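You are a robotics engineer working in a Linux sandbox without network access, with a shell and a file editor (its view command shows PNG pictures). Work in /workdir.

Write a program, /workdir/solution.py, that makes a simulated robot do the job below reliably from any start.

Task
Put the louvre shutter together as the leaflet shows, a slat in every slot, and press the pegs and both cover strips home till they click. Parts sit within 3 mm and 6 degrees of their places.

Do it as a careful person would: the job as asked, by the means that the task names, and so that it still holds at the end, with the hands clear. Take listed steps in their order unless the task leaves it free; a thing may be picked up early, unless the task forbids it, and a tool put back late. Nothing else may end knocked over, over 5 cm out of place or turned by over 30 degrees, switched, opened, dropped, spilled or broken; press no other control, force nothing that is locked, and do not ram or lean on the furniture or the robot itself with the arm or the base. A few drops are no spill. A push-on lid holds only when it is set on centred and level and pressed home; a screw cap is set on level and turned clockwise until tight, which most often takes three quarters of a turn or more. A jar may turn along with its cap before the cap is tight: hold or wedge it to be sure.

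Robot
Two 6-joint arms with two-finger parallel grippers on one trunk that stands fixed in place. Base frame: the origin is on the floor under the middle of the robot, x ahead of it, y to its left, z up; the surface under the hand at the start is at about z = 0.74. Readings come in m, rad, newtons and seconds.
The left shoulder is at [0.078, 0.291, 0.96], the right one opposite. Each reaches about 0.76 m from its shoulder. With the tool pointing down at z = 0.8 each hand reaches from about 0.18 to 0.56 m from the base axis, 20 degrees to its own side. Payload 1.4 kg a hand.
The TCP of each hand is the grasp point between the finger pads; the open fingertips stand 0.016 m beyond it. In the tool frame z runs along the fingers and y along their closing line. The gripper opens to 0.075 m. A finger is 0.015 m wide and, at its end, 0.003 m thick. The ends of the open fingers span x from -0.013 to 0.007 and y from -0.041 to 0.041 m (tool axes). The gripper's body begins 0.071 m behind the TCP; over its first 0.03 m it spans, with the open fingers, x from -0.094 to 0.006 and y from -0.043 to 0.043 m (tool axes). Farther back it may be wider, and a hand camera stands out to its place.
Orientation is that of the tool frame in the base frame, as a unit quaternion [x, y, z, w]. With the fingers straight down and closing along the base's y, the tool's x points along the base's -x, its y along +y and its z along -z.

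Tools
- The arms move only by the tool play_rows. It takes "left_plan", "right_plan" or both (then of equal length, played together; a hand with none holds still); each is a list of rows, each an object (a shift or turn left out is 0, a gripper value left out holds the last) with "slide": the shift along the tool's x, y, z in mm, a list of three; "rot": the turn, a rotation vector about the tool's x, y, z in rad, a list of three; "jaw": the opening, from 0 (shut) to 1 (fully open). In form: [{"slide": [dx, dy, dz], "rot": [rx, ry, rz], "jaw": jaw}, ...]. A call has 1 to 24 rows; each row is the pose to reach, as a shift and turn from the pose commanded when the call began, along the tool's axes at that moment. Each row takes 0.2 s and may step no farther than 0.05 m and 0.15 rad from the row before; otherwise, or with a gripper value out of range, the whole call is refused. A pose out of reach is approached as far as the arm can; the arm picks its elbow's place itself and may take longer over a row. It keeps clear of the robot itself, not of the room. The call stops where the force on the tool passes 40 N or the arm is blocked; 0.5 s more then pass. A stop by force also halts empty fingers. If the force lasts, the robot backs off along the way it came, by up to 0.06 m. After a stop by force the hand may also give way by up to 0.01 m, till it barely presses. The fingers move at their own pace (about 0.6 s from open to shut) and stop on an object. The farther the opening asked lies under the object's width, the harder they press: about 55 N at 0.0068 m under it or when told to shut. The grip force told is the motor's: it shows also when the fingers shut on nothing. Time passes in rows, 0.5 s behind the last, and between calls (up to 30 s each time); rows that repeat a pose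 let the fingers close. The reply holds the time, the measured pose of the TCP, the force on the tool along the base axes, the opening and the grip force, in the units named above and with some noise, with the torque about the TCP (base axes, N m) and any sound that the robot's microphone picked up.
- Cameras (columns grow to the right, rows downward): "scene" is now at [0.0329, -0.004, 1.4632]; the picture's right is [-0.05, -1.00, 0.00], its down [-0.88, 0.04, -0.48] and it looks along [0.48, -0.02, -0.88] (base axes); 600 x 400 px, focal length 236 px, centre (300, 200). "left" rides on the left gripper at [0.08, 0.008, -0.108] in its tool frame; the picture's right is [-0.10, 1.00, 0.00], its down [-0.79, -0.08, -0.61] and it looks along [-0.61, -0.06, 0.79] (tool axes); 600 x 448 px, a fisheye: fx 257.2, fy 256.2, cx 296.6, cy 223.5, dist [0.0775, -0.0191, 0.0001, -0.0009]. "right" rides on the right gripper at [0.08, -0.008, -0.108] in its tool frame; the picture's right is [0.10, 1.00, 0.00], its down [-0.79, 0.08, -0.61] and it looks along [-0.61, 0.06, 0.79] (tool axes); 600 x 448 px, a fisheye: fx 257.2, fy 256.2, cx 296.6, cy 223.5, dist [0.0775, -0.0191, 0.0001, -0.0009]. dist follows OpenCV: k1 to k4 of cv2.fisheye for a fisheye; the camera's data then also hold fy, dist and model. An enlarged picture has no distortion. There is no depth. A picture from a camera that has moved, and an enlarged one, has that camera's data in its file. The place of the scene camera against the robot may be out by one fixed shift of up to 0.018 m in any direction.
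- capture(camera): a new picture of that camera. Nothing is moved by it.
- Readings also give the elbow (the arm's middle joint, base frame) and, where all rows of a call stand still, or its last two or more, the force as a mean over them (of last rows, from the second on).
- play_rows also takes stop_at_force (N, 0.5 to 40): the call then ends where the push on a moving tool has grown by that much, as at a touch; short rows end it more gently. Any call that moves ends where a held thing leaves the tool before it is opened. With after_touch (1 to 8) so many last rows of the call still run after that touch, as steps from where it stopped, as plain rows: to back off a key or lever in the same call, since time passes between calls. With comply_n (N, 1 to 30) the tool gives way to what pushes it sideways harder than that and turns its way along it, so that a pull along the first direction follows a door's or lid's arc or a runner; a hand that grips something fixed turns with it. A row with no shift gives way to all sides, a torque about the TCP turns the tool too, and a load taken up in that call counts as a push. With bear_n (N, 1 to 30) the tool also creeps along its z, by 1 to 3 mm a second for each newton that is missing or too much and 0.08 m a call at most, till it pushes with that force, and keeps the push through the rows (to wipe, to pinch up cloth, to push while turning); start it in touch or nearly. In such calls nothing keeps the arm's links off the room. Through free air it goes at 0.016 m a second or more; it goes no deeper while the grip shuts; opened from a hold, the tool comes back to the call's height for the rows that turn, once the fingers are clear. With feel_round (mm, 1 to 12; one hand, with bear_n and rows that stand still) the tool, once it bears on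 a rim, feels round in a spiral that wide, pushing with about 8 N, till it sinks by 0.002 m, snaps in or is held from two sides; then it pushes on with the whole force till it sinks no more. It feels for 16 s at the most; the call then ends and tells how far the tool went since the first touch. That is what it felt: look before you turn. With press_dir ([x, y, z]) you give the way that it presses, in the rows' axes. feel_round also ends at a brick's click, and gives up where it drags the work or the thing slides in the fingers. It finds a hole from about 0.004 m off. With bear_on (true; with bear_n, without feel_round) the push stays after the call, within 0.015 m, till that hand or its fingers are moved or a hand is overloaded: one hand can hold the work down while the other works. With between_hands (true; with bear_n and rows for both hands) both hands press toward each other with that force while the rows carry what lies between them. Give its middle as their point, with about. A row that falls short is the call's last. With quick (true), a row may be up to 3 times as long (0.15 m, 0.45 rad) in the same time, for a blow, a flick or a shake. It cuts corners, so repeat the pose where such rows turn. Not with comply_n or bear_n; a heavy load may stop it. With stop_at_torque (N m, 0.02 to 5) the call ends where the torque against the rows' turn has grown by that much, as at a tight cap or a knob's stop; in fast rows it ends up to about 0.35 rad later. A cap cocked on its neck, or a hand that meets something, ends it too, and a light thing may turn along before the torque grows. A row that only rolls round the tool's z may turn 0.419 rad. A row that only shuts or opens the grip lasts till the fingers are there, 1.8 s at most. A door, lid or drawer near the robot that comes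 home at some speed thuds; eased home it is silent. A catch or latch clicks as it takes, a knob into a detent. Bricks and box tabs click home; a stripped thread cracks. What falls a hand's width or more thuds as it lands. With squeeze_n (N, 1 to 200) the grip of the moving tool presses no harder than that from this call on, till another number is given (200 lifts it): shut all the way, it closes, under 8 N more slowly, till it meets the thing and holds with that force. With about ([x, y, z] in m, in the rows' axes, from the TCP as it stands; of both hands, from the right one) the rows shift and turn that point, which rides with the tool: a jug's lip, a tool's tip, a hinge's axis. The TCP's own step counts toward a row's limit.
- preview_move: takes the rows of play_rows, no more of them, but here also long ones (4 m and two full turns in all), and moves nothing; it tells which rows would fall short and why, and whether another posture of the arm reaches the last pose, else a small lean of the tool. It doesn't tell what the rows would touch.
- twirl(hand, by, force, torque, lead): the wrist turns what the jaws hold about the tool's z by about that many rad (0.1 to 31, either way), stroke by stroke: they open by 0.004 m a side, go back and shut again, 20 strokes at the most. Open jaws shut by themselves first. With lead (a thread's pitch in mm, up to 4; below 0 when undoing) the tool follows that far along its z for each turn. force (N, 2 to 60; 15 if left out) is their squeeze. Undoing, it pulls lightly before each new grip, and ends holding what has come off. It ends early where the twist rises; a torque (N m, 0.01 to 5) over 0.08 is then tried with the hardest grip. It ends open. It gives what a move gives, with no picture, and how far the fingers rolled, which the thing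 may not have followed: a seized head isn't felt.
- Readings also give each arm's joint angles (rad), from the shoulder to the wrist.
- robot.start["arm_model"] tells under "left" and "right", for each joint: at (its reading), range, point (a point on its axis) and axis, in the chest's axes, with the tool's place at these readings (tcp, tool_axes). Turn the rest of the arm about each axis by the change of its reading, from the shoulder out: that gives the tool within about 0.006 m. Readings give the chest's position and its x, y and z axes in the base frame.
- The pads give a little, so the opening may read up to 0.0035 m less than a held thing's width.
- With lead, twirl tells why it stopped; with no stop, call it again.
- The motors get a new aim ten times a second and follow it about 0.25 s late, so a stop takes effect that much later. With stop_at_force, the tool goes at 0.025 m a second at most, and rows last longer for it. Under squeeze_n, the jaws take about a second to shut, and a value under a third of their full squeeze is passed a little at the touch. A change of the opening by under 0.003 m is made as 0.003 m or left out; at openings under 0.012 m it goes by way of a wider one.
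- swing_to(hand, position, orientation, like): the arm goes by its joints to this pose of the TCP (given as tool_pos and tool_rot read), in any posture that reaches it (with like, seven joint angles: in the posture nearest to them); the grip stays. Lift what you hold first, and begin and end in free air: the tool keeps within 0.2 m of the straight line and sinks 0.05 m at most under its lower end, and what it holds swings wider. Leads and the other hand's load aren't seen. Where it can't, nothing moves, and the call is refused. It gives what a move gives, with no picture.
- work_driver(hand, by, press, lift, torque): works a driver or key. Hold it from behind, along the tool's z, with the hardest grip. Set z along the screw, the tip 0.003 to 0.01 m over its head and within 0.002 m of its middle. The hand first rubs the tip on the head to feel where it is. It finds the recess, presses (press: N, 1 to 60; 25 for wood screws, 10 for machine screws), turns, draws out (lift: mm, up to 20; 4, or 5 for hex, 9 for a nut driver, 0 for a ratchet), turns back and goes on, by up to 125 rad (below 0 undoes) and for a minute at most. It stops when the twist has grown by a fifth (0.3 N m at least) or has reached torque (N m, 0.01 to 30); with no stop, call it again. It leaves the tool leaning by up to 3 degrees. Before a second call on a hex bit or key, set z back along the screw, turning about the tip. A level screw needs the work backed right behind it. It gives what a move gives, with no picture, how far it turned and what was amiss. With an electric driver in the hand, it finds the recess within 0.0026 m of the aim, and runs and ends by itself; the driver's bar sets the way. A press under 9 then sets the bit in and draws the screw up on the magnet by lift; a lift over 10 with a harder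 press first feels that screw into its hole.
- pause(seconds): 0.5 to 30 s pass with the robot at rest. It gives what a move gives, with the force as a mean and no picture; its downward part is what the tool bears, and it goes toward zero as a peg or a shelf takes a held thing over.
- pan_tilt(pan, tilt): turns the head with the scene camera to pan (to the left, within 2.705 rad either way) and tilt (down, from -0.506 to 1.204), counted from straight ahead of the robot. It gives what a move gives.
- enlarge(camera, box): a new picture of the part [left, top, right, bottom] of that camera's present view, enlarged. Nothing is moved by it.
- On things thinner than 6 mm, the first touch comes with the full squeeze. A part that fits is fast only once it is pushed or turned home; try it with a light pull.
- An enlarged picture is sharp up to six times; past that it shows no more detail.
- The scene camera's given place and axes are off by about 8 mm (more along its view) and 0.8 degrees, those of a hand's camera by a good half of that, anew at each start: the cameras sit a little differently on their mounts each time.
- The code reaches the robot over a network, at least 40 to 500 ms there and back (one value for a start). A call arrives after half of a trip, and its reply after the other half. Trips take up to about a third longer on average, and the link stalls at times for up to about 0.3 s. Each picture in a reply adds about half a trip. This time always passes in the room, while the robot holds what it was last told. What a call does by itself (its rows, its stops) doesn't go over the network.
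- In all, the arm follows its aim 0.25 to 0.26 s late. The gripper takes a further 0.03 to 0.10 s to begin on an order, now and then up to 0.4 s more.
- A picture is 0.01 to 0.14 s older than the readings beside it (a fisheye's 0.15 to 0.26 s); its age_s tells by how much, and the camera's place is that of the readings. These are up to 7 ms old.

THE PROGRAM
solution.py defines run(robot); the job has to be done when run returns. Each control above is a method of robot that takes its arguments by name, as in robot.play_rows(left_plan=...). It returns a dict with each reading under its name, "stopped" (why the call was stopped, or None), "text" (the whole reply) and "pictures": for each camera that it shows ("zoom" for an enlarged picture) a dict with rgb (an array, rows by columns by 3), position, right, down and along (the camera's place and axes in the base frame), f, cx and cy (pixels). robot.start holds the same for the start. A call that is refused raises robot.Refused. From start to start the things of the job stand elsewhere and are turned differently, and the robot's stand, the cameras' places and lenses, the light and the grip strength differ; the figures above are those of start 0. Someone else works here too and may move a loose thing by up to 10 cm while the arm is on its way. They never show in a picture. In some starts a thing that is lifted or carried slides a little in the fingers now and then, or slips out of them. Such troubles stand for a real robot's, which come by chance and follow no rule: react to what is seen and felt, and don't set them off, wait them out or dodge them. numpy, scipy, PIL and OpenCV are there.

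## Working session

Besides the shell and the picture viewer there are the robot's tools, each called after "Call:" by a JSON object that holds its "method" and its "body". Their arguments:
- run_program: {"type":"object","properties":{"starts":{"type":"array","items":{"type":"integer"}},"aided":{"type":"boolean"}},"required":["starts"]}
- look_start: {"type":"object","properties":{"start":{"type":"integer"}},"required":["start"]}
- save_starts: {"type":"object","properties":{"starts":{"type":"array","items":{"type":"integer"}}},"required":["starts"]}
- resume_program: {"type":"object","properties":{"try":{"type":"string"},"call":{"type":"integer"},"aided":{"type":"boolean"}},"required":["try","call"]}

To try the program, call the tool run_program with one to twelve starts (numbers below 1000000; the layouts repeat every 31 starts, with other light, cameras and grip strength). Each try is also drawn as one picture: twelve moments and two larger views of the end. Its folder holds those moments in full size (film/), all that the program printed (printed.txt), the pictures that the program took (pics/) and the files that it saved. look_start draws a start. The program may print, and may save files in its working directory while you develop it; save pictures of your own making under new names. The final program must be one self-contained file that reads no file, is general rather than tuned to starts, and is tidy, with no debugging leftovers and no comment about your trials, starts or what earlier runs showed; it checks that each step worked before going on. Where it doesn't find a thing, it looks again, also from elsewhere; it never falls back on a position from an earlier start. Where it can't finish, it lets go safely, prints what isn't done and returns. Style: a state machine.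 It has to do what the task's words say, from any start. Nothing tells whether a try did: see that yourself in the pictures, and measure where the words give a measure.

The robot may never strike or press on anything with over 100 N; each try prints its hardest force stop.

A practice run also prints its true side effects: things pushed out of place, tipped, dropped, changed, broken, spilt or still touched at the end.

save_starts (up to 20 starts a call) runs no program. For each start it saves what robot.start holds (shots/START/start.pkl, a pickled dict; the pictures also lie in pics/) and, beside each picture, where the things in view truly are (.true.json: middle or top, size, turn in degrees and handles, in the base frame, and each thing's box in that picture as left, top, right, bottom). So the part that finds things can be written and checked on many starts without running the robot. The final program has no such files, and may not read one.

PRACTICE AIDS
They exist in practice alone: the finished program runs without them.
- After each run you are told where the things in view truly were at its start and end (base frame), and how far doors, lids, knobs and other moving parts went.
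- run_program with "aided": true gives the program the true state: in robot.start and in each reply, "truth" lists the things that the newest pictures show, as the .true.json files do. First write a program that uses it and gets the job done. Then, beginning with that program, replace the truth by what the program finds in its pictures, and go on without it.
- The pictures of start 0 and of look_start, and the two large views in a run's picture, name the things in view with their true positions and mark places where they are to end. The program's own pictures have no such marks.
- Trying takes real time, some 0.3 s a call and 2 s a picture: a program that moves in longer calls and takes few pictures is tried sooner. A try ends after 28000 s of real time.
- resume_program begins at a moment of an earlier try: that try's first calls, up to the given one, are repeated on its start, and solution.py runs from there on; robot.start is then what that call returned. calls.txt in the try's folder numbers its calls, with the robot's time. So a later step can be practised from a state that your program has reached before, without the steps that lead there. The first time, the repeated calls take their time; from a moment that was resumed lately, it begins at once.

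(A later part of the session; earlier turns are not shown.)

```bash
cd /workdir && cat src/h_plan.py
```

```text
# ---------------------------------------------------------------- planning

TRUNK = [(shift(0.03, 0, 0.818), np.array([0.14, 0.38, 0.048]))] + [
    (shift(0.06, 0.3 * side, 0.9), np.array([0.065, 0.065, 0.05])) for side in (-1, 1)]
LOW_THINGS = TABLE + 50 * MM
UNFINISHED = 100
LYING = {'peg': turn(y=np.pi / 2), 'slat': turn(x=np.pi / 2)}
SHUT, ALL_ROUND = 0.0, np.arange(16) * np.pi / 8


def lattice(xs, ys, yaws):
    return np.array([flat(x, y, BAR_Z, yaw) for x, y, yaw in itertools.product(xs, ys, yaws)])


def spread(poses, points):
    """Points (P, 3) placed by many poses (N, 4, 4)."""
    return points @ poses[:, :3, :3].transpose(0, 2, 1) + poses[:, None, :3, 3]


def raised(q, rise, fold=0.0):
    """Joint angles with the upper arm swung back, the elbow folded, and the tool's lean kept."""
    higher = q + rise * np.array([0, -1, fold, 1 - fold, 0, 0])
    return np.clip(higher, np.minimum(q, JOINT_MIN + 0.08), np.maximum(q, JOINT_MAX - 0.08))


# A hand takes a part with a grasp, and uses a skill to bring it to a target pose, which may be that of a seat.
Move = collections.namedtuple('Move', 'cost skill hand part grasp target seat', defaults=[None])


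def dearer(move, cost):
    return move._replace(cost=move.cost + cost)


def cheapest(moves):
    return min((move for move in moves if move and np.isfinite(move.cost)), key=lambda move: move.cost, default=None)


class Planner:
    """Rates poses by the room that the joints and the hand have there, and chooses moves by that.

    A layout maps parts to their poses. The margin is room that is asked for beyond the usual.
    """

    def __init__(self, cell, bench):
        self.cell, self.kit, self.bench, self.margin = cell, cell.kit, bench, 0.0
        self.buffers = lattice(np.arange(bench.front + 0.02, 0.62, 0.025), np.arange(-0.5, 0.2, 0.025),
                               np.arange(24) * np.pi / 12)

    def leniently(self, plan, *arguments, margins=(0, -4 * MM, -8 * MM)):
        """What a planning method finds with the widest of some margins."""
        for self.margin in margins:
            found = plan(*arguments)
            if found:
                break
        print('MARGIN', mm(self.margin), bool(found)) if self.margin != margins[0] else None  #dbg
        self.margin = 0.0
        return found

    def gaps(self, points, layout, avoid=None):
        """How far points are from everything on and round the bench, and from some spheres."""
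        at, z = cells(points), points[..., 2]
        gap = np.minimum(np.hypot(self.bench.to_low[at], np.maximum(z - LOW_THINGS, 0)), self.bench.to_tall[at])
        gap = np.minimum(gap, z - TABLE)
        for T, half in TRUNK + [(T, part.shape.half) for part, T in layout.items()]:
            gap = np.minimum(gap, box_distance(points, T, half))
        if avoid is not None:
            gap = np.minimum(gap, (norm(points[..., None, :] - avoid[0]) - avoid[1]).min(-1))
        return gap

    def clearance(self, hand, T, q, opening, layout, touched=(), avoid=None):
        """The least gap round an arm at N poses; its fingers may be at the touched parts, and on what bears a stray."""
        centres, radii = hand.spheres(T, q, opening)
        body = radii > 2 * MM
        centres[:, ~body, 2] += 3 * MM * any(part.astray for part in touched)
        gap = self.gaps(centres, {part: U for part, U in layout.items() if part not in touched}, avoid)
        gap -= radii + self.margin * body
        for part in set(touched) & set(layout):
            gap[:, body] = np.minimum(gap[:, body], box_distance(centres[:, body], layout[part], part.shape.half)
                                      - radii[body] + 4 * MM)
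        return gap.min(-1)

    @staticmethod
    def ways(hand, goal):
        """Ways through joint angles to a goal: ever higher ones, then some that turn the wrist apart from the rest."""
        lifts = [(raised(hand.arm.q, *lift), raised(goal, *lift))
                 for lift in ((0.15, 0), (0.3, 0.3), (0.5, 0.6), (0.7, 1.2))]
        places = itertools.product((0.42, 0.34, 0.49), np.array([0.12, 0.0, 0.24]) * hand.side, (0.89, 0.97))
        in_the_open = [q for q in (inverse(hand.side, tool_down(0, place)) for place in places) if leeway(q) > 0.08]
        yield [goal]
        yield from ([a, b, goal] for a, b in lifts)
        for a, b in lifts[:2]:
            for via in [a, b] + in_the_open:
                before, after = np.r_[via[:5], a[5]], np.r_[via[:5], b[5]]
                yield from ([a, *stops, b, goal] for stops in ([before, after], [before], [after]))

    def route(self, hand, goal):
        """The first way to a goal that keeps clear of everything, or else the one that comes nearest to that."""
        start, layout, part = hand.arm.q, self.kit.layout(hand.held), hand.held
        avoid, best = self.cell.other(hand).bulk(), []
        for stops in self.ways(hand, goal):
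            q = np.vstack([np.linspace(a, b, 6 + int(np.abs(b - a).max() / 0.08))
                           for a, b in zip([start] + stops, stops)])
            T = np.array([hand.arm.pose_at(angles) for angles in q])
            gap = self.clearance(hand, T, q, hand.width, layout, avoid=avoid)
            if part:
                gap = np.minimum(gap, self.gaps(spread(T @ part.T, part.shape.hull()), layout, avoid).min(-1))
            ends = np.minimum(norm(T[:, :3, 3] - T[0, :3, 3]) / 4 + min(gap[0], 0),
                              norm(T[:, :3, 3] - T[-1, :3, 3]) / 4 + min(gap[-1], 0))
            best.append(((gap - np.minimum(ends, 28 * MM)).min(), stops))
            if max(room for room, _ in best) >= -3 * MM * (len(best) > 4):
                break
        print('route', np.round([b[0] for b in best[:5]], 3), len(best), round(max(b[0] for b in best), 3)) if len(best) > 4 else None  #dbg
        room, stops = max(best, key=lambda route: route[0])
        if room < -35 * MM and part and part.bulky and len(part.failures) < 2:
            raise Setback(f'there is no way for the {part.name} as it is held')
        return stops

    def rate(self, hand, T, away, least, layout=None, opening=SHUT, **more):
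        """The cost of tool poses (..., 4, 4), each with a second pose that the tool also has to reach."""
        q, least = hand.arm.rough_joints(T), least + 4 * self.margin
        room = np.minimum(leeway(q), leeway(hand.arm.rough_joints(away)) + 0.03)
        cost = np.where(room > least, 0.15 / np.maximum(room, least), np.inf)
        fine = np.isfinite(cost)
        if layout is not None and fine.any():
            gap = self.clearance(hand, T[fine], q[fine], np.broadcast_to(opening, fine.shape)[fine], layout, **more)
            cost[fine] += np.where(gap > 0, 3 * MM / (np.abs(gap) + 2 * MM), np.inf)
        return cost

    def taking(self, hand, part, T, layout=None):
        """Costs (..., turns, grasps) of taking a part at poses (..., 4, 4)."""
        grasps = part.grasps
        tools = T[..., None, None, :, :] @ grasps.turns[:, None] @ grasps.taken
        return grasps.cost + self.rate(hand, tools, shift(z=30 * MM) @ tools, 0.1, layout, grasps.opening,
                                       touched=[part])

    def placing(self, hand, part, T, seat=None, layout=None, held=None):
        """Costs (..., turns, grasps) of bringing a part to poses (..., 4, 4) on the bench or in a seat."""
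        grasps, free = part.grasps, seat is None or not seat.depth
        held = grasps.held if held is None else held
        tools = (T if free else T @ seat.outside(grasps.short))[..., None, None, :, :] @ grasps.turns[:, None] @ held
        away = shift(z=30 * MM) @ T if free else T @ seat.outside(seat.depth + 10 * MM)
        away = away[..., None, None, :, :] @ grasps.turns[:, None] @ held
        touched = [] if part.bulky else [p for p in layout or () if p.seat]
        opening = 2 * part.shape.half[np.abs(held[:, :3, 1]).argmax(1)] + 12 * MM
        cost = self.rate(hand, tools, away, 0.11 if free else 0.13, layout, opening, touched=touched + [part])
        if seat in self.kit.frame_seats[1:3]:
            ready = seat.local @ seat.outside(seat.depth) @ grasps.turns[:, None] @ held
            cost += 1.5 * (1 - hand.would_see(ready, seat.mouths))
        return cost

    def transfer(self, part, layout, target, seat=None):
        """The best move of a part to a pose, if there is one."""
        rest, moves = {p: T for p, T in layout.items() if p is not part}, []
        if part in self.kit.bars and self.crowding(part, target, seat, rest):
            return None
        for hand in self.cell.hands:
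            first = self.taking(hand, part, layout[part], layout)
            if np.isinf(first).all():
                continue
            last = self.placing(hand, part, target, seat, rest)
            costs = first + last.min(0) + part.mistrust(hand)
            grasp, end = part.grasps.pick(costs), part.grasps.turns[last[:, costs.min(0).argmin()].argmin()]
            move = Move(costs.min(), 'insert' if seat and seat.depth else 'lay', hand, part, grasp, target @ end, seat)
            if seat in self.kit.frame_seats[1:] and np.isfinite(move.cost):
                bulks = [hand.bulk(target @ seat.outside(out) @ end @ grasp.held) for out in (0, seat.depth)]
                move = dearer(move, min(self.bracing(self.cell.other(hand), seat, rest, bulks)[0], 4) - 1)
            moves.append(move)
        return cheapest(moves)

    def going_on(self, hand, layout, site, seat):
        """The move that brings a held part to a seat just as it is held, if there is one."""
        part, target = hand.held, site @ self.kit.planned(seat)
        costs = self.placing(hand, part, target, seat, layout, inv(part.T)[None])[:, 0]
        return cheapest([Move(costs.min(), 'insert', hand, part, None, target @ part.grasps.turns[costs.argmin()], seat)])

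    def fingering(self, hand, T, spots, costs, layout, avoid=None, watched=None, yaws=ALL_ROUND):
        """The cost and the pose of shut fingers on the best of some spots (N, 4, 4) of a part at pose T."""
        leans = np.array([0, -0.25, -0.5, -0.65, 0.2])
        local = spots[:, None, None] @ [[turn(z=yaw) @ tip_grasp(0, 0, pitch) for pitch in leans] for yaw in yaws]
        cost = self.rate(hand, T @ local, shift(z=30 * MM) @ T @ local, 0.11, layout,
                         touched=[part for part in layout if part.seat], avoid=avoid)
        cost += costs[:, None, None] + 3 * leans ** 2
        if watched is not None:
            cost += 0.6 * (1 - hand.would_see(local, watched))
        return cost.min(), local.reshape(-1, 4, 4)[cost.argmin()]

    def bracing(self, hand, seat, layout, bulks):
        """Where a hand can hold the first stile down while the other, with those bulks, fills a seat."""
        xs = np.array([-115, -85, -55, -25, 0, 25, 55, 85, 115]) * MM
        toward = np.sign(seat.local[0, 3])
        xs = xs[xs * toward > -60 * MM]
        avoid = np.vstack([bulk[0] for bulk in bulks]), np.concatenate([bulk[1] for bulk in bulks])
        return self.fingering(hand, layout[seat.host], np.array([shift(x, 5 * MM, 16 * MM) for x in xs]),
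                              (6 if toward else 12) * np.abs(xs - 0.05 * toward), layout, avoid, seat.mouths)

    def tamping(self, part, x):
        """The move in which shut fingers press on a part, at some place along it."""
        spot, moves = shift(x, 0, part.shape.half[2]), []
        for hand in self.cell.hands:
            cost, local = self.fingering(hand, part.world(), spot[None], np.zeros(1), self.kit.layout(),
                                         yaws=(0, np.pi) if part.name == 'slat' else ALL_ROUND)
            moves.append(Move(cost, 'tamp', hand, part, Grasp(None, local, None, SHUT, 0), None, part.seat))
        return cheapest(moves)

    def squaring(self):
        """The move in which a hand takes a stile by one of its pegs, to slide it along."""
        layout, moves = self.kit.layout(), []
        for hand, seat in itertools.product(self.cell.hands, self.kit.peg_seats):
            if seat.part:
                costs = self.taking(hand, seat.part, layout[seat.part], layout)
                moves.append(Move(costs.min(), 'square', hand, seat.part, seat.part.grasps.pick(costs), None, seat))
        return cheapest(moves)

    def dragging(self, site):
        """The move in which a hand takes the frame by its first stile, to slide it to a site."""
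        stile, layout, moves = self.kit.stiles[0], self.kit.layout(), []
        moved = {part: site @ inv(layout[stile]) @ T if part.seat else T for part, T in layout.items()}
        for hand in self.cell.hands:
            costs = self.taking(hand, stile, layout[stile], layout) + self.taking(hand, stile, site, moved)
            costs[:, stile.grasps.roll != 0] = np.inf
            moves.append(Move(costs.min(), 'drag', hand, stile, stile.grasps.pick(costs), site))
        return cheapest(moves)

    def crowding(self, part, target, seat, layout):
        """The loose bars that lie where a bar is to go, or in its way there."""
        poses = [target, target @ seat.outside(seat.depth + 8 * MM)] if seat else [target]
        points = spread(np.array(poses), part.shape.rim())
        return [p for p in self.kit.bars if p in layout and not p.seat
                and box_distance(points, layout[p], p.shape.half).min() < 8 * MM]

    def floor_room(self, points, layout):
        """How far flat things, given as points (N, P, 3), are from all else and from the bench's edge."""
        gap = self.bench.room[cells(points)].min(-1)
        for part, T in layout.items():
            near = gap > 0
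            gap[near] = np.minimum(gap[near], box_distance(points[near], T, part.shape.half).min(-1))
        return gap

    def set_aside(self, part, layout, site, far):
        """The best move of a bar to a free spot from which it can later be brought to its seat."""
        seat = next(seat for seat in self.kit.frame_seats if part in self.kit.suiting(seat) and not seat.part)
        rest = {p: T for p, T in layout.items() if p is not part}
        points = spread(self.buffers, part.shape.rim())
        room = np.min([self.floor_room(points, rest), self.lane_room(points, far),
                       box_distance(points, site @ FRAME_BOX[0], FRAME_BOX[1]).min(-1)], 0)
        spots, room = self.buffers[room > 14 * MM], room[room > 14 * MM]
        if seat is self.kit.frame_seats[-1] and all(rail.seat for rail in self.kit.rails):
            on_rails = [site @ shift(0, y * MM, 32 * MM) for y in (-55, -80, -105)]
            spots, room = np.concatenate([spots, on_rails]), np.r_[room, [14 * MM] * 3]
        there = onward = np.inf
        for hand in self.cell.hands:
            first = self.taking(hand, part, layout[part], layout).min(0)
            last = self.placing(hand, part, site @ seat.local, seat).min(0)
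            there = np.minimum(there, self.spot_costs(hand, part, spots, part.grasps.held, first))
            onward = np.minimum(onward, self.spot_costs(hand, part, spots, part.grasps.taken, last + part.grasps.cost))
        cost, moves = there + np.minimum(onward, 12) + 0.015 / room, []
        for k in np.argsort(cost)[:8]:
            move = self.transfer(part, layout, spots[k]) if np.isfinite(cost[k]) else None
            moves.append(move and dearer(move, min(onward[k], 12) + 0.015 / room[k]))
        return cheapest(moves)

    def spot_costs(self, hand, part, spots, tools, costs):
        """For many spots, the cost of the best of the few cheapest grasps, by reach alone."""
        few = np.argsort(costs + np.abs(part.grasps.roll))[:60]
        poses = spots[:, None, None] @ part.grasps.turns[:, None] @ tools[few]
        return (self.rate(hand, poses, shift(z=30 * MM) @ poses, 0.13) + costs[few]).min((1, 2))

    def delivery(self, layout, site, seat, parts=None):
        target = site @ self.kit.planned(seat)
        return cheapest([self.transfer(part, layout, target, seat) for part in parts or self.kit.suiting(seat)
                         if part in layout and not part.seat])

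    def laying_back(self, hand):
        """The pose, where it came from or near there, at which a hand can lay down what it holds."""
        part, (stand, T) = hand.held, hand.held.origin
        origin, layout = stand.world() @ T if stand else T, self.kit.layout(part)
        if part not in self.kit.bars:
            return origin
        spots = np.concatenate([[origin], self.buffers])
        spots = spots[self.floor_room(spread(spots, part.shape.rim()), layout) > 6 * MM]
        moved = apart(spots, origin)
        near = np.argsort(moved)[:500]
        costs = self.placing(hand, part, spots[near], None, layout, inv(part.T)[None])[..., 0] + 20 * moved[near, None]
        if not np.isfinite(costs).any():
            return origin
        spot, end = np.unravel_index(costs.argmin(), costs.shape)
        return spots[near[spot]] @ part.grasps.turns[end]

    def is_far(self, bar, T):
        """Whether no hand can take a bar without rolling it far over."""
        easy = np.abs(bar.grasps.roll) < 0.3
        return min((self.taking(hand, bar, T) - bar.grasps.cost)[:, easy].min() for hand in self.cell.hands) > 1.35

    def far_bars(self, layout):
        """The loose bars that are far, with their poses turned so that y points away from the robot."""
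        return {bar: layout[bar] @ turn(z=np.pi * (layout[bar][0, 1] < 0)) for bar in self.kit.bars
                if bar in layout and not bar.seat and self.is_far(bar, layout[bar])}

    def lane_room(self, points, far):
        """How far flat things, given as points (N, P, 3), are from the lanes along which far bars are drawn in."""
        return np.min([np.ones(len(points))] + [
            box_distance(points, T @ shift(y=-0.06), bar.shape.half + (0, 0.06, 0)).min(-1) for bar, T in far.items()], 0)

    def raking(self, bar, T, layout, slant):
        """The move in which the back of a finger draws a far bar toward the robot, as far as there is room."""
        stops = np.array([T @ shift(slant * way, -way) for way in np.arange(12) * 10 * MM])
        room = self.floor_room(spread(stops, bar.shape.rim()), {p: U for p, U in layout.items() if p is not bar})
        room[0], near = 1, next((k for k, U in enumerate(stops) if not self.is_far(bar, U)), len(stops))
        stops = stops[np.minimum.accumulate(room) > 16 * MM][:near + 4]
        ways = np.array(list(itertools.product((0.55, 0.7, 0.85, 1.0, 1.1), (0, -0.2, 0.2), (0, np.pi))))
        local = np.array([shift(0, 18 * MM, 16 * MM) @ turn(x=roll) @ shift(y=4 * MM) @ turn(z=flip) @ DOWN
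                          @ turn(y=pitch) for roll, pitch, flip in ways])
        moves = []
        for hand in self.cell.hands:
            costs = 2 * ways[:, 0] + 3 * ways[:, 1] ** 2 + np.maximum.accumulate([
                self.rate(hand, U @ local, shift(z=30 * MM) @ U @ local, 0.1, {**layout, bar: U}, touched=[bar])
                for U in stops])
            for k in range(3, len(stops)):
                grasp = Grasp(None, inv(layout[bar]) @ T @ local[costs[k].argmin()], None, SHUT, 0)
                moves.append(Move(costs[k].min() + 0.4 * (near + 3 - k) + abs(slant), 'rake', hand, bar, grasp,
                                  stops[k] @ inv(T) @ layout[bar]))
        return cheapest(moves)

    def step_forward(self, layout, site, seat):
        """Far bars are drawn in as soon as may be, as the frame could come to lie in their way."""
        rakes = [self.raking(bar, T, layout, slant) for bar, T in self.far_bars(layout).items()
                 for slant in (0, -0.25, 0.25)]
        return cheapest(rakes) or self.delivery(layout, site, seat)

    def bar_move(self, layout, site, seat):
        """The move that fills a seat of the frame, or else one that clears the way or brings a bar nearer."""
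        move = self.step_forward(layout, site, seat)
        if move and (move.cost < 6 or not move.seat):
            return move
        loose, far = [part for part in self.kit.bars if part in layout and not part.seat], self.far_bars(layout)
        wanted = [part for part in loose if part in self.kit.suiting(seat)]
        crowd = self.crowding(self.kit.suiting(seat)[0], site @ seat.local, seat, layout)
        rims = {part: apply(layout[part], part.shape.rim()) for part in loose if part not in wanted + list(far)}
        in_lanes = [part for part, rim in rims.items() if self.lane_room(rim[None], far) < 10 * MM]
        inside = [part for part, rim in rims.items()
                  if box_distance(rim, site @ FRAME_BOX[0], FRAME_BOX[1]).min() < 10 * MM]
        groups = [wanted] if move else [[p for p in crowd if [p] != wanted], wanted, in_lanes or inside, loose]
        for group, progress in zip(groups, (not move, False, True, False)):
            options = []
            for option in filter(None, (self.set_aside(part, layout, site, far) for part in group)):
                after = self.step_forward({**layout, option.part: option.target}, site, seat)
                if (after and (not move or option.cost + 1 < move.cost)) or progress:
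                    options.append(option)
            if options:
                return cheapest(options)
        return move

    def drawing(self, layout, slats):
        """Slides the rack nearer if the last of its slats is out of reach, and back once that is needless."""
        T = layout[self.kit.rack]
        way = -T[:3, 1] * np.sign(T[0, 1])

        def reach(distance):
            return min(self.taking(hand, slats[-1], shift(*distance * way) @ layout[slats[-1]]).min()
                       for hand in self.cell.hands)

        if reach(0) > 1.65:
            distance = next((d for d in np.arange(25, 200, 10) * MM if reach(d - 10 * MM) < 1.1), 0)
        else:
            distance = -self.kit.drawn * (self.kit.drawn > 25 * MM and reach(-self.kit.drawn) < 1.3)
        moves = []
        for hand, slat in itertools.product(self.cell.hands, slats if distance else ()):
            target = shift(*distance * way) @ layout[slat]
            costs = self.taking(hand, slat, layout[slat], layout) + self.taking(hand, slat, target)
            moves.append(Move(costs.min(), 'draw', hand, slat, slat.grasps.pick(costs), target))
        return cheapest(moves)

    def slat_move(self, layout, site, seat):
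        """The slats are taken from the rack's far end, so that the near ones are left to slide it by."""
        slats = sorted(set(self.kit.carried_by(self.kit.rack)) & set(layout), key=lambda slat: layout[slat][0, 3])
        moves = (self.delivery(layout, site, seat, [slat]) for slat in reversed(slats))
        return slats and self.drawing(layout, slats) or next(filter(None, moves), None)

    def stray_move(self, part, layout, site, seat):
        """The move that brings a part that has gone astray to a seat, or else to where it lies better."""
        move = self.delivery(layout, site, seat, [part])
        if move or part.name == 'strip':
            return move
        rest, lying = {p: T for p, T in layout.items() if p is not part}, LYING[part.name]
        spots = self.buffers[::5] @ shift(z=TABLE + part.shape.half[1] - BAR_Z) @ lying
        spots = spots[self.floor_room(spread(spots, block(part.shape.half)), rest) > 30 * MM]
        there = onward = np.inf
        for hand in self.cell.hands:
            first = self.taking(hand, part, layout[part], layout).min(0)
            last = self.placing(hand, part, site @ self.kit.planned(seat), seat, rest).min(0)
            level = part.grasps.turns[(lying @ part.grasps.turns)[:, 2, :3] @ part.grasps.held[-1, :3, 2] < -0.8]
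            tools = spots[:, None, None] @ level[:, None] @ part.grasps.held
            reach = self.rate(hand, tools, shift(z=30 * MM) @ tools, 0.13).min(1)
            there, onward = np.minimum(there, (reach + first).min(1)), np.minimum(onward, (reach + last).min(1))
        for k in np.argsort(there + onward)[:12]:
            if np.isfinite(there + onward)[k] and self.delivery({**rest, part: spots[k]}, site, seat, [part]):
                move = move or self.transfer(part, layout, spots[k])
        return move

    def next_move(self, layout, site, seat):
        """What has gone astray is taken first, as it may lie in the way."""
        moves = (self.stray_move(part, layout, site, seat) for part in self.kit.suiting(seat)
                 if part.astray and part in layout)
        choose = {'stile': self.bar_move, 'rail': self.bar_move, 'slat': self.slat_move}.get(seat.name, self.delivery)
        return next(filter(None, moves), None) or choose(layout, site, seat)

    def lookout(self, point):
        """The move that lets an empty hand look at a point from above, if need be from farther back."""
        backs, moves = np.arange(4) * 40 * MM, []
        spots = np.array([shift(-back, 0, 80 * MM) for back in backs])
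        for hand in (hand for hand in self.cell.hands if not hand.held):
            cost, local = self.fingering(hand, shift(*point), spots, 20 * backs, self.kit.layout(),
                                         watched=block(np.array([70, 70, 0]) * MM))
            moves.append(Move(cost, 'look', hand, None, None, shift(*point) @ local))
        return cheapest(moves)

    def rehearse(self, layout, site):
        """The cost of building the shutter at a site."""
        layout, cost = dict(layout), 0.0
        seats = [seat for seat in self.kit.seats if seat not in self.kit.slat_seats[1:-1]]
        for _ in range(len(seats) + 8):
            choose = self.bar_move if seats and seats[0] in self.kit.frame_seats else self.delivery
            move = seats and choose(layout, site, seats[0])
            if not move:
                break
            layout[move.part], cost = move.target, cost + move.cost + 0.5
            if move.seat:
                seats.pop(0).fill(move.part)
        for seat in self.kit.seats:
            if seat.part:
                seat.vacate()
        return cost + (UNFINISHED + 5 * len(seats) if seats else 0)

    def site_costs(self, sites, layout):
        """By reach alone, the cost of the outermost seats of each kind at many sites."""
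        total = np.zeros(len(sites))
        for number in (16, 8, 18, 17, 4, 5, 6, 7, 0, 1, 2, 3):
            seat, fine = self.kit.seats[number], np.isfinite(total)
            parts = [part for part in self.kit.suiting(seat) if part in layout and not part.astray]
            if not parts:
                continue
            part, cost = parts[0], np.full(fine.sum(), np.inf)
            for hand in self.cell.hands:
                first = part.grasps.cost
                if part not in self.kit.bars:
                    first = np.min([self.taking(hand, p, layout[p]).min(0) for p in parts], 0)
                few = np.isfinite(first) & ((part.grasps.roll == 0) | (part not in self.kit.bars))
                if few.any():
                    last = self.placing(hand, part, sites[fine] @ self.kit.planned(seat), seat,
                                        held=part.grasps.held[few])
                    cost = np.minimum(cost, (last + first[few]).min((1, 2)))
            total[fine] += cost
        return total

    def best_site(self, layout, step):
        """The cost and the pose of the first stile at which the whole shutter is easiest to build."""
        sites = lattice(np.arange(self.bench.front + 0.09, 0.6, step), np.arange(-0.3, 0.2, step),
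                        np.arange(0, 2 * np.pi, 11 * step)) @ shift(y=STILE_Y)
        area = np.array([(x, y, 0) for x in np.linspace(-155, 155, 12) for y in np.linspace(-200, 18, 9)]) * MM
        room = self.floor_room(spread(sites, area), {p: T for p, T in layout.items() if p not in self.kit.bars})
        sites, room = sites[room > 10 * MM], room[room > 10 * MM]
        cost, tried = self.site_costs(sites, layout) + 0.03 / room, [(np.inf, None)]
        while np.isfinite(cost).any() and (len(tried) < 6 or (len(tried) < 10 and min(tried)[0] > UNFINISHED)):
            k = cost.argmin()
            tried.append((cost[k] + self.rehearse(layout, sites[k]), k))
            print('site', np.round((sites[k] @ shift(y=-STILE_Y))[:2, 3], 3), round(np.degrees(yaw_of(sites[k]))), round(room[k], 3), round(cost[k], 1), round(tried[-1][0], 1))  #dbg
            cost[apart(sites, sites[k]) < 3 * step] = np.inf
        return min(tried)[0], sites[min(tried)[1]]

    def choose_site(self):
        """The site, if there is one, and on a crowded bench the move that makes room by shifting the peg holder."""
        layout, holder = self.kit.layout(), self.kit.holder
        plans = [(*self.best_site(layout, 16 * MM), None)]
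        stock = [holder] + self.kit.carried_by(holder)
        rest = {p: T for p, T in layout.items() if p not in stock}
        for way in np.array([(0, 0), (0, -35), (-25, -25), (-35, 0)])[:1 if holder.origin else None] * MM:
            moved = {p: shift(*way) @ layout[p] for p in stock}
            move = self.transfer(holder, {**rest, holder: layout[holder]}, moved[holder]) if way.any() else None
            free = move and self.floor_room(apply(moved[holder], holder.shape.rim())[None], rest) > 8 * MM
            if min(plan[0] for plan in plans) > 0.7 * UNFINISHED and (free or not way.any()):
                cost, site = self.best_site({**rest, **moved}, 10 * MM)
                plans.append((cost + 8 * way.any(), site, move))
        cost, site, move = min(plans, key=lambda plan: plan[0])
        print('SITE', [round(plan[0]) for plan in plans])  #dbg
        return (site, move) if cost < UNFINISHED or (np.isfinite(cost) and self.margin < 0) else None
```

```bash
cd /workdir && sed -n 1,290p src/i_work.py
```

```text
# ---------------------------------------------------------------- the hands' skills

HOVER = 0.07
PRESS = (10, 16, 21, 25, 29)
STUCK = {'peg': 11 * MM, 'slat': 30 * MM, 'strip': 4.5 * MM}  # standing out farther, a part has missed its way
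SUNK = -4.5 * MM  # fingers that go deeper than this have not met the part
SLID, SWUNG, COCKED = np.array([(2.5, 0, 1, 0, 25, 0), (4, 0, 3, 0, 150, 0), (0, 0, 2, 250, 0, 0)]) * MM


class Worker:
    """Takes, carries and presses parts, looking with the hand's camera before each fine move."""

    def __init__(self, cell, planner):
        self.cell, self.kit, self.planner = cell, cell.kit, planner

    def travel(self, hand, goal, jaw=None):
        hand.go(self.planner.route(hand, goal), jaw=jaw, hold=2)

    def hover(self, hand, T, jaw=None):
        self.travel(hand, raised(hand.arm.joints_for(T), HOVER), jaw)

    def park(self, hand):
        if np.abs(hand.arm.q - hand.rest).max() > 0.1:
            self.travel(hand, hand.rest)

    def withdraw(self, hand):
        """Takes a hand out of close quarters by the way it came."""
        way_out, hand.way_out = hand.way_out, None
        if way_out:
            hand.relax()
            hand.line(*way_out, free=False, hold=2)

    def look(self, hand, parts, around=None):
        """Tells for each part whether the hand's camera sees it where it is believed to be."""
        view = self.cell.hand_view(hand, around)
        SEEN.clear()  #dbg
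        seen = self.cell.see_all(view, parts)
        print(NCALL[0], hand.name[0], 'look', *SEEN)  #dbg
        return seen

    def confirm(self, hand, part):
        """Makes sure that a part is where it is believed to be; if that is unclear, its neighbours vouch for it.

        A hand that misses bars time after time has to be calibrated anew.
        """
        seen = self.look(hand, self.neighbours(part))
        if seen[part] is False or True not in seen.values():
            hand.misses += part.bulky
            hand.calibrated &= hand.misses < 2
            if True in seen.values() or len(seen) == 1:
                self.kit.lose(part)
            raise Setback(f'the {part.name} is not where it was expected')
        hand.misses = 0

    def check_frame(self, seen):
        """Makes sure that the frame is in its place; what a hand's picture leaves open, the scene camera tells."""
        verdicts = [verdict for part, verdict in seen.items() if part.seat and part.bulky]
        if set(verdicts) <= {None}:
            verdicts = list(self.cell.see_all(self.cell.frame_view(), self.landmarks(self.kit.seats[0])).values())
        if verdicts.count(True) <= verdicts.count(False):
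            raise Setback('the frame is not where it was')

    def check_grip(self, hand):
        if not hand.holds():
            raise Setback(f'the {hand.held.name} is not in the fingers')

    def find_held(self, hand, view, landmarks=()):
        """Looks at a part that may have slid in the fingers; if that does not explain the picture, it has swung."""
        part = hand.held
        self.check_grip(hand)
        SEEN.clear()  #dbg
        if part.name != 'peg' or self.cell.fit(view, part).score < 0.85:
            hand.doubt_grip(SLID)
        fit = self.cell.fit(view, part)
        if fit.score < 0.75:
            self.cell.fit_wider(view, fit, lambda: hand.doubt_grip(SWUNG))
        seen = self.cell.see_all(view, [part, *landmarks])
        print(NCALL[0], hand.name[0], 'look held' if view.camera is hand.camera else 'look SCENE', *SEEN)  #dbg
        return seen

    def calibrate(self, hand):
        """Finds the errors of an arm and its camera from a look at the bars, all at once and then one by one."""
        cell = self.cell
        if hand.width > OPENING - 2 * MM:
            cell.find_fingers(hand)
        for y in (0.1, 0.2, 0.0):
            hand.arm.forget()
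            self.travel(hand, hand.arm.joints_for(tool_down(0, (0.42, y * hand.side, 0.88))))
            view = cell.hand_view(hand)
            shown = {bar: len(cell.outline(view, bar).edges) for bar in self.kit.bars if bar.known()}
            bars = sorted(shown, key=shown.get, reverse=True)
            together = cell.fit_together(view, bars)
            SEEN.clear(); SEEN.append(f'together:{together.score:.2f}/{together.count}')  #dbg
            if together.score > 0.4:
                together.accept(looseness=8)
            seen = [cell.see(view, bar, 0.6) for bar in bars if shown[bar] > 30]
            print(NCALL[0], 'calibrate', *SEEN)  #dbg
            if seen.count(True) > max(seen.count(False), 1):
                hand.calibrated, hand.misses = True, 0
                return
        hand.arm.forget()
        raise Setback(f'the {hand.name} camera does not find the bars')

    def neighbours(self, part):
        """The part and those next to it, to steady the belief before the part itself is looked at."""
        if part.seat:
            return [bar for bar in self.landmarks(part.seat) if bar is not part] + [part]
        mates = [p for p in self.kit.carried_by(part.parent) if part.parent and p is not part]
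        mates.sort(key=lambda p: norm((p.world() - part.world())[:3, 3]))
        return [part.parent] * (part.parent is self.kit.holder) + [part] + mates[:2]

    def landmarks(self, seat):
        """What shows where a seat is."""
        return sorted((part for part in self.kit.bars if part.seat), key=lambda part: part is not seat.host)

    @staticmethod
    def surroundings(part, margin):
        """Points round a peg, for an enlarged picture; larger parts need none."""
        if part.name == 'peg':
            return apply(part.world(), block(part.shape.half + margin * np.array([1, 1, 0.3])))
        return None

    def grasp(self, move):
        hand, part, grasp = move.hand, move.part, move.grasp

        def goal(out):
            return part.world() @ grasp.taken @ shift(z=-out)

        clear = (31 if part.bulky else 17) * MM
        self.hover(hand, goal(clear), grasp.opening)
        self.confirm(hand, part)
        for _ in range(3):
            hand.line(goal(clear + 7 * MM), goal(clear), hold=2)
            if self.look(hand, [part], self.surroundings(part, 22 * MM))[part] is False:
                self.confirm(hand, part)
            hand.way_out = [goal(clear)]
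            hand.line(goal(clear - 2 * MM), goal(0), pace=6 * MM, force=-1.2 * EZ * part.astray, free=False)
            miss = twist(goal(0), hand.tool())
            say(hand, 'at grasp', mm(miss))  #dbg
            if norm(miss[:3]) < (8 if part.astray else 5) * MM:
                break
            part.doubt(on_plane(2 * MM, 0.01))
        else:
            raise Setback(f'the fingers do not get round the {part.name}')
        hand.grip(SHUT)
        part.origin = part.parent, part.T @ grasp.turn
        part.put(hand.arm, inv(grasp.held @ from_twist(miss * (1, 0, 1, 0, 1, 0))), np.zeros(6))
        hand.held, hand.way_out = part, None
        hand.doubt_grip(np.array([1.2, 0.3, 0.8 + 10 * abs(grasp.roll), 8, 15, 5]) * MM * (1 + part.astray))
        if part.astray and part.name == 'strip' and hand.width > hand.span() - 0.3 * MM:
            hand.doubt_grip(COCKED)

    def fetch(self, move):
        hand, part = move.hand, move.part
        self.grasp(move)
        if not part.seat:
            hand.line(shift(z=26 * MM) @ hand.tool(), pace=7 * MM)
        self.check_grip(hand)
        if part.name == 'strip':
            self.look(hand, [part])

    def release(self, hand, parent, T, sigma):
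        """Lets the held part go, believing it at a pose, and draws the fingers back."""
        part, opening = hand.held, hand.span() + (7 if hand.held.name == 'slat' else 12) * MM
        hand.relax()
        part.place(parent, T, sigma)
        part.last, hand.held, hand.way_out = T[:3, 3], None, None
        hand.grip(opening)
        hand.line(hand.tool() @ shift(z=-(36 if part.bulky else 20) * MM), free=False, hold=2)

    def lay(self, hand, target):
        """Lays the held part down on the bench."""
        part = hand.held

        def goal(up):
            return shift(z=up) @ target @ inv(part.T)

        self.hover(hand, goal(20 * MM))
        self.find_held(hand, self.cell.hand_view(hand))
        hand.way_out = [goal(20 * MM)]
        hand.line(goal(15 * MM), goal(6 * MM))
        hand.line(goal(0), pace=4 * MM, force=-(1.5 + part.weight) * EZ, free=False)
        say(hand, 'laid', mm(twist(goal(0), hand.tool())))  #dbg
        if (hand.tool() - goal(0))[2, 3] > 10 * MM:
            raise Setback(f'the {part.name} has come down on something')
        moved = part.world() @ inv(target)
        T = flat(*part.world()[:2, 3], target[2, 3], yaw_of(moved)) @ pose(target[:3, :3])
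        self.release(hand, None, T, np.zeros(6))
        part.shoved(SHOVED)
        self.confirm(hand, part)

    def set_down(self, hand):
        """Lowers the held part where the hand is, till it meets something, and lets it go."""
        part = hand.held
        height = apply(part.world(), block(part.shape.half))[:, 2].min() - TABLE
        hand.drive(hand.straight([shift(z=-height) @ hand.tool()], 10 * MM), stop_at_force=8)
        self.release(hand, None, part.world(), SHOVED)
        self.kit.lose(part)

    def draw(self, move):
        """Slides the rack along by one of its slats."""
        hand, slat, rack = move.hand, move.part, self.kit.rack
        way, lift = (move.target - slat.world())[:3, 3], shift(z=3 * MM)
        self.grasp(move)
        start = hand.tool()
        try:
            self.check_grip(hand)
            hand.line(lift @ start, shift(*way) @ lift @ start, pace=8 * MM, force=1.5 * unit(way), free=False, hold=2)
        finally:
            moved = unit(way) * (unit(way) @ (hand.tool() - start)[:3, 3])
            say(hand, 'drawn', mm(way), mm((hand.tool() - start)[:3, 3]))  #dbg
            self.kit.drawn -= moved[0]
            rack.place(None, shift(*moved) @ rack.world(), SHOVED)
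            self.release(hand, rack, rack.world() @ slat.origin[1], Kit.IN_RACK)
        if True not in self.look(hand, self.neighbours(slat)).values():
            raise Setback('the slat rack is not where it was drawn')

    def drag(self, move):
        """Slides the frame over the bench by its first stile."""
        hand, stile = move.hand, move.part
        self.grasp(move)
        try:
            self.check_grip(hand)
            hand.line(move.target @ inv(stile.T), pace=5 * MM, free=False, hold=2)
        finally:
            say(hand, 'dragged', mm(twist(move.target, stile.world())))  #dbg
            self.release(hand, None, flat(*stile.world()[:2, 3], BAR_Z, yaw_of(stile.world())), SHOVED)
            self.kit.shove(2)
        self.check_frame(self.look(hand, self.landmarks(stile.seat)))

    def square(self, move):
        """Slides a stile along by one of its pegs, pushing ever harder till it lies level with the other."""
        hand, seat, first = move.hand, move.seat, self.kit.stiles[0]
        self.grasp(move)
        self.check_grip(hand)
        start, way = hand.tool(), first.world()[:3, 0] * self.kit.racking() * (1 if seat.host is first else -1)
        for force in np.arange(0, 5, 0.3):
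            if (hand.tool() - start)[:3, 3] @ unit(way) < norm(way) - 0.5 * MM:
                hand.push(shift(*way) @ start, force * unit(way))
                say(hand, 'squaring', round(force, 1), mm(way), mm((hand.tool() - start)[:3, 3]))  #dbg
        self.release(hand, seat.host, self.kit.seat_pose(seat) @ seat.turn, Kit.IN_HOLDER)
        self.kit.shove(1.5)
        self.look(hand, self.landmarks(seat))

    def rake(self, move):
        """Draws a bar nearer with the back of a finger that lies on its far edge."""
        hand, bar = move.hand, move.part
        way = (move.target - bar.world())[:3, 3]

        def goal(up):
            return shift(z=up) @ bar.world() @ move.grasp.taken

        self.hover(hand, goal(20 * MM), SHUT)
        self.confirm(hand, bar)
        hand.line(goal(22 * MM), goal(12 * MM))
        hand.way_out = [goal(25 * MM)]
        hand.line(goal(0), pace=4 * MM, force=-2.5 * EZ, free=False)
        say(hand, 'on the edge', mm((hand.tool() - goal(0))[:3, 3]))  #dbg
        hand.line(shift(*way) @ goal(0), pace=6 * MM, force=(1 + bar.weight) * unit(way) - 2.5 * EZ, free=False)
        say(hand, 'raked', mm(way), mm((hand.tool() - goal(0))[:3, 3]))  #dbg
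        moved = unit(way) * (unit(way) @ (hand.tool() - goal(0))[:3, 3])
        bar.place(None, shift(*moved) @ bar.world(), on_plane(8 * MM, 0.08))
        hand.way_out = [shift(z=25 * MM) @ hand.tool()]
        self.withdraw(hand)
        self.confirm(hand, bar)

    def touch(self, hand, part, local, landmarks):
        """Sets the shut fingers on a part."""
        def goal(out):
            return part.world() @ local @ shift(z=-out)

        self.hover(hand, goal(12 * MM), SHUT)
        self.check_frame(self.look(hand, landmarks))
        hand.line(goal(14 * MM), goal(6 * MM))
        hand.way_out = [goal(22 * MM)]
        hand.line(goal(4 * MM), goal(-3 * MM), pace=4 * MM, free=False)

    def brace(self, hand, seat, bulks):
        """Holds the first stile down with a hand's fingertips, if the other arm leaves room for it."""
        cost, local = self.planner.bracing(hand, seat, self.kit.layout(self.cell.other(hand).held), bulks)
        print('brace', round(cost, 1), mm(local[:3, 3]))  #dbg
        if np.isfinite(cost):
            self.touch(hand, seat.host, local, self.landmarks(seat))
            hand.push(hand.tool(), -22 * EZ)
            say(hand, 'braced', mm(twist(seat.host.world() @ local, hand.tool())))  #dbg
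            seat.host.doubt(on_plane(1.5 * MM, 0.008))
        return bool(np.isfinite(cost))
```

```bash
cd /workdir && sed -n 290,560p src/i_work.py
```

```text
    def tamp(self, move, forces):
        """Presses on a part with the fingertips, ever harder till it snaps or is home.

        Tells how far it stands out, by the light pushes, as the fingertips give under hard ones.
        Where they slip off a slat, the picture has to tell.
        """
        hand, seat, part, local, snaps = move.hand, move.seat, move.part, move.grasp.taken, self.cell.snaps
        self.touch(hand, part, local, self.landmarks(seat) + [part])
        home, way = self.kit.seat_pose(seat) @ seat.turn @ local, seat.direction()
        proud = np.inf

        def miss():
            return apply(hand.tool(), FINGERTIP * EZ) - apply(home, FINGERTIP * EZ)

        for force in forces:
            hand.push(shift(*(3 * MM + miss() @ way) * way) @ home, force * way)
            say(hand, 'tamped', force, mm(-miss() @ way), mm(twist(home, hand.tool())))  #dbg
            proud = min(proud, -miss() @ way) if force < 26 else proud
            if (self.cell.snaps > snaps or norm(np.cross(miss(), way)) > 9 * MM
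                    or (force > 15 and proud > STUCK[seat.name]) or (seat.name == 'slat' and proud < MM)):
                break
        seat.snaps += self.cell.snaps - snaps
        self.withdraw(hand)
        self.kit.settle(seat, 0 if seat.snaps else proud)
        self.kit.shove(0.6)
        seen = self.look(hand, self.landmarks(seat) + [part])[part]
        print('   to go', mm(self.kit.to_go(seat, part)))  #dbg
        return self.kit.to_go(seat, part) if proud < SUNK and seen and seat.name == 'slat' else proud


Knack = collections.namedtuple('Knack', 'bite light firm short rock')
KNACKS = {'rail': Knack(6 * MM, 4, 6, 0.0, (0, 0.025, 0.012)),
          'stile': Knack(6 * MM, 5, 7, 0.0, (0.025, 0, 0.004)),
          'peg': Knack(8 * MM, 0, 4, 4 * MM, (0, 0, 0)),
          'slat': Knack(10 * MM, 0, 3, 0.7 * MM, (0, 0, 0)),
          'strip': Knack(5.5 * MM, 4, 5, 3 * MM, (0.02, 0, 0.008))}


class Fitting:
    """Brings the part that a hand holds into a seat.

    Its knack tells how deep it is once it has surely entered, the pushes (N) for entering and for
    going on, how far short of home the fingers may leave it, and how to rock it when it sticks.
    `bias` is how far aside the part is meant to go, and `drift` how far aside the arm is seen to trail.
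    """
    PROBES = np.array([0, 0, 0, 1.8, -1.8, 3.5, -3.5]) * MM

    def __init__(self, worker, move):
        self.worker, self.kit, self.cell = worker, worker.kit, worker.cell
        self.hand, self.seat, self.part = move.hand, move.seat, move.part
        self.knack, self.eyes = KNACKS[self.part.name], [self.hand]
        self.bias, self.drift = np.zeros((2, 3))
        self.level = self.part in self.kit.bars
        self.bearing = (1 + self.part.weight) * self.level
        ends = self.part.grasps.turns
        off = inv(self.kit.seat_pose(self.seat)) @ (self.part.world() if self.part.seat else move.target)
        self.seat.turn = ends[(ends * off).sum((1, 2)).argmax()]

    def run(self):
        if self.part.seat:
            self.brace()
            self.send_home()
            return self.let_go()
        self.arrive()
        self.brace()
        for attempt, probe in enumerate(self.PROBES):
            self.line_up(probe, low=(3.5 if attempt % 2 else 2.3) * MM)
            if self.enter() and self.send_home():
                return self.let_go()
            self.back_off(second_opinion=attempt > 0)
        raise Setback(f'the {self.part.name} does not enter its seat')

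    def goal(self, out, rock=0):
        """The tool's pose with the part that far out; a slight lean is let be, as mending it stirs up friction."""
        part, seat = self.part, self.seat
        T = shift(*self.bias - self.drift) @ self.kit.seat_pose(seat, bool(part.seat)) @ seat.outside(out) @ seat.turn
        most = np.array([0.012, 0.01, min(0.25 * MM / part.shape.half[0], 0.012)]) * (0.4 if part.seat else 1)
        lean, foot = np.clip(twist(T, part.world())[3:], -most, most), shift(z=-part.shape.half[2])
        return T @ foot @ turn(*lean + rock * np.array(self.knack.rock)) @ inv(foot) @ inv(part.T)

    def to_go(self):
        return self.kit.to_go(self.seat, self.part)

    def across(self, vector):
        way = self.seat.direction()
        return (vector - way * (vector @ way)) * (1, 1, not self.level)

    def miss(self):
        """How far the part is beside the line along which it is meant to go."""
        return self.across((self.hand.tool() - self.goal(0))[:3, 3] - self.drift)

    def aim_off(self, share):
        self.drift = np.clip(self.drift + share * self.miss(), -4 * MM, 4 * MM)

    def landmarks(self):
        return [bar for bar in self.worker.landmarks(self.seat) if bar is not self.part]

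    def look(self):
        for eye in self.eyes:
            self.worker.look(eye, [self.part] + self.landmarks(), self.worker.surroundings(self.part, 35 * MM))

    def viewpoint(self, T):
        """The tool pose nearest to T, across the stiles, where the held part's near end shows before the bench."""
        hand, part, across = self.hand, self.part, self.seat.host.world()[:3, 1]
        box = block(part.shape.half)
        end = apply(part.T, box[box[:, 0] * part.T[0, 0] > 0])
        wood = [(p.shape, U) for p, U in self.kit.layout(part).items() if {'slat'} != {p.name, part.name} <= PALE]
        for aside in sorted(np.arange(-60, 61, 5) * MM, key=abs):
            U = shift(*aside * across) @ T
            eye = apply(U, hand.mount[:3, 3])
            rays = unit(apply(U, end) - eye)
            if (leeway(hand.arm.rough_joints(U)) > 0.1
                    and all(np.isinf(first_hit(eye, rays, shape, W, 6 * MM)).all() for shape, W in wood)):
                return U
        return T

    def arrive(self, second_opinion=False):
        """Looks at the part and its seat from a little above it, on request with the scene camera as well."""
        hand, seat, worker = self.hand, self.seat, self.worker
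        q = raised(hand.arm.joints_for(shift(z=25 * MM * self.level) @ self.goal(seat.depth + 8 * MM)), HOVER)
        if self.part.name in ('slat', 'strip'):
            q = hand.arm.joints_for(self.viewpoint(hand.arm.pose_at(q)))
        worker.travel(hand, q)
        worker.check_frame(worker.find_held(hand, self.cell.hand_view(hand), self.landmarks()))
        if second_opinion:
            view = self.cell.scene_view(apply(self.part.world(), block(self.part.shape.half + 30 * MM)))
            worker.find_held(hand, view, self.landmarks())

    def brace(self):
        hand, other = self.hand, self.cell.other(self.hand)
        if self.level:
            bulks = [hand.bulk(T) for T in (None, self.goal(self.seat.depth), self.goal(0))]
            self.eyes += [other] * self.worker.brace(other, self.seat, bulks)
            if not self.part.seat:
                hand.line(shift(z=8 * MM) @ self.goal(self.seat.depth + 11 * MM))

    def line_up(self, probe, low):
        """Brings the part before the mouth; a slat comes in a little low, where its slot's floor guides it."""
        hand, slat = self.hand, self.part.name == 'slat'
        ready = self.seat.depth + (6 * MM + low if slat else 4 * MM)
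        self.bias = probe * unit(self.across(hand.tool()[:3, 0])) * (not self.level) - low * unit(self.across(EZ)) * slat
        for _ in range(4):
            hand.line(self.goal(ready + 7 * MM), self.goal(ready), pace=7 * MM, free=not self.level, hold=2)
            self.aim_off(0.4)
            self.look()
            say(hand, 'ready', mm(np.r_[self.miss() @ hand.tool()[:3, :3], self.drift @ hand.tool()[:3, :3]]))  #dbg
            if norm(self.miss()) < (1.8 if slat else 1.3) * MM or (self.level and self.to_go() < self.seat.depth):
                break
        hand.way_out = [self.goal(ready), shift(z=25 * MM) @ self.goal(ready)]

    def slide(self, until, most, stuck=False):
        """Slides the part on; where it sticks, rocks it and pushes harder, up to a limit.

        Bars slide on the bench, which brings them to the height of their mates.
        """
        hand, way = self.hand, self.seat.direction()
        stiffness, force, stride = 1 / (hand.give(way) ** 2 @ STIFFNESS), 0.3 * self.bearing, 15 * MM
        for _ in range(14):
            before = self.to_go()
            if before < until + MM:
                return True
            aim, rocked = max(before - stride, until - MM), stuck or not any(self.knack.rock)
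            rocks = (1, -1, 1, -1, 0) if stuck and any(self.knack.rock) else (0,)
            hand.line(self.goal(before - MM), *(self.goal(aim, rock) for rock in rocks),
                      force=force * way - self.bearing * EZ, pace=4 * MM, free=False)
            after = self.to_go()
            say(hand, 'slide', round(force, 1), len(rocks), mm(after), mm(twist(self.goal(after), hand.tool())))  #dbg
            stuck = before - after < max(0.4 * (before - aim), 0.7 * MM)
            if stuck and rocked and force >= most:
                break
            force = np.clip(force + max(0.6 * stiffness * (after - aim), 1.2 * stuck), 0, most)
            stride = MM if stuck else np.clip(2 * (before - after), 3 * MM, 15 * MM if force < most or not most else 4 * MM)
        return self.to_go() < until + MM

    def enter(self):
        """Tells whether the part goes in. A stile may give way to a bar, and the fingers may walk down a strip."""
        inside = self.seat.depth - self.knack.bite
        for _ in range(3):
            arrived = self.slide(max(inside - 2 * MM, 3 * MM), self.knack.light)
            if self.level or not arrived:
                self.kit.shove()
                if self.part.name == 'strip':
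                    self.hand.doubt_grip(np.array([1.5, 0, 3, 0, 30, 0]) * MM)
                self.look()
            if not (arrived and inside <= self.to_go() < self.seat.depth - 2 * MM):
                break
        if self.to_go() < inside:
            self.seat.fill(self.part)
        return self.to_go() < inside

    def feel_top(self):
        """A peg that has missed its hole stands on the stile, which tells how far it reaches out of the fingers."""
        part, way, beyond = self.part, self.seat.direction(), self.seat.depth - self.to_go()
        H = np.r_[way, np.cross(part.world()[:3, 3], way)] @ (part.jacobian() - self.seat.host.jacobian())
        self.cell.belief.update(H[None] / (1.5 * MM), [-beyond / (1.5 * MM)])

    def back_off(self, second_opinion):
        """A peg or strip that has missed stays where it came down, which tells how to aim the next time."""
        self.worker.check_grip(self.hand)
        if self.seat.name in ('peg', 'strip'):
            print('   miss', mm(self.miss()), mm(self.to_go()))  #dbg
            self.aim_off(0.5)
        if self.seat.name == 'peg' and not self.part.seat:
            self.feel_top()
        if self.part.seat:
            self.seat.vacate()
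        self.hand.line(self.goal(self.seat.depth + 8 * MM), pace=6 * MM, free=False)
        self.kit.shove(0.5)
        if self.level or (self.part.name == 'peg' and not second_opinion):
            self.hand.doubt_grip(SLID / 2)
        else:
            self.arrive(second_opinion)

    def send_home(self):
        """Pushes the part as far as the fingers can take it; beside a rail they cannot follow a slat."""
        hand, seat, way, snaps = self.hand, self.seat, self.seat.direction(), self.cell.snaps
        short = max(self.knack.short, self.part.grasps.short, 21 * MM * (seat is self.kit.slat_seats[-1]))
        self.bias = self.bias / 4
        self.slide(short, self.knack.firm)
        if self.level:
            self.square_up()
        for force in PRESS[:4] if seat.name == 'peg' and not self.part.astray else ():
            if self.cell.snaps == snaps and (force < 20 or self.to_go() < STUCK['peg']):
                hand.push(self.goal(max(self.to_go() - 3 * MM, 0)), force * way)
                say(hand, 'pressed', force, mm(self.to_go()), mm(twist(self.goal(0), hand.tool())))  #dbg
        seat.snaps += self.cell.snaps - snaps
        return seat.snaps or self.to_go() < {'slat': min(short + 10 * MM, 31 * MM), 'peg': 19.5 * MM}.get(seat.name, 1)

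    def square_up(self):
        """The first stile gives way a little under the push, so the joint is looked at and mended."""
        for _ in range(4):
            self.hand.line(self.goal(self.to_go()), force=-self.bearing * EZ, pace=4 * MM, free=False, hold=2)
            self.kit.shove()
            self.look()
            say(self.hand, 'square', mm(self.to_go()), mm(self.kit.skew(self.seat, self.part)))  #dbg
            if self.to_go() < MM and self.kit.skew(self.seat, self.part) < 0.005:
                return
            self.slide(-0.5 * MM, self.knack.firm, stuck=True)

    def let_go(self):
        hand, seat, part, worker = self.hand, self.seat, self.part, self.worker
        left = self.to_go()
        if len(self.eyes) > 1:
            hand.relax()
            worker.withdraw(self.eyes[1])
        worker.release(hand, seat.host, part.world(), SHOVED)
        self.kit.settle(seat, left)
        self.kit.shove(0.6)
        seen = [worker.look(eye, self.landmarks() + [part])[part] for eye in self.eyes]
        print('   seated', part.name, mm(left), mm(twist(seat.host.world() @ seat.local @ seat.turn, part.world())))  #dbg
        if False in seen and True not in seen and not seat.snaps:
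            self.kit.lose(part)
            raise Setback(f'the {part.name} is not seen in its seat')
```

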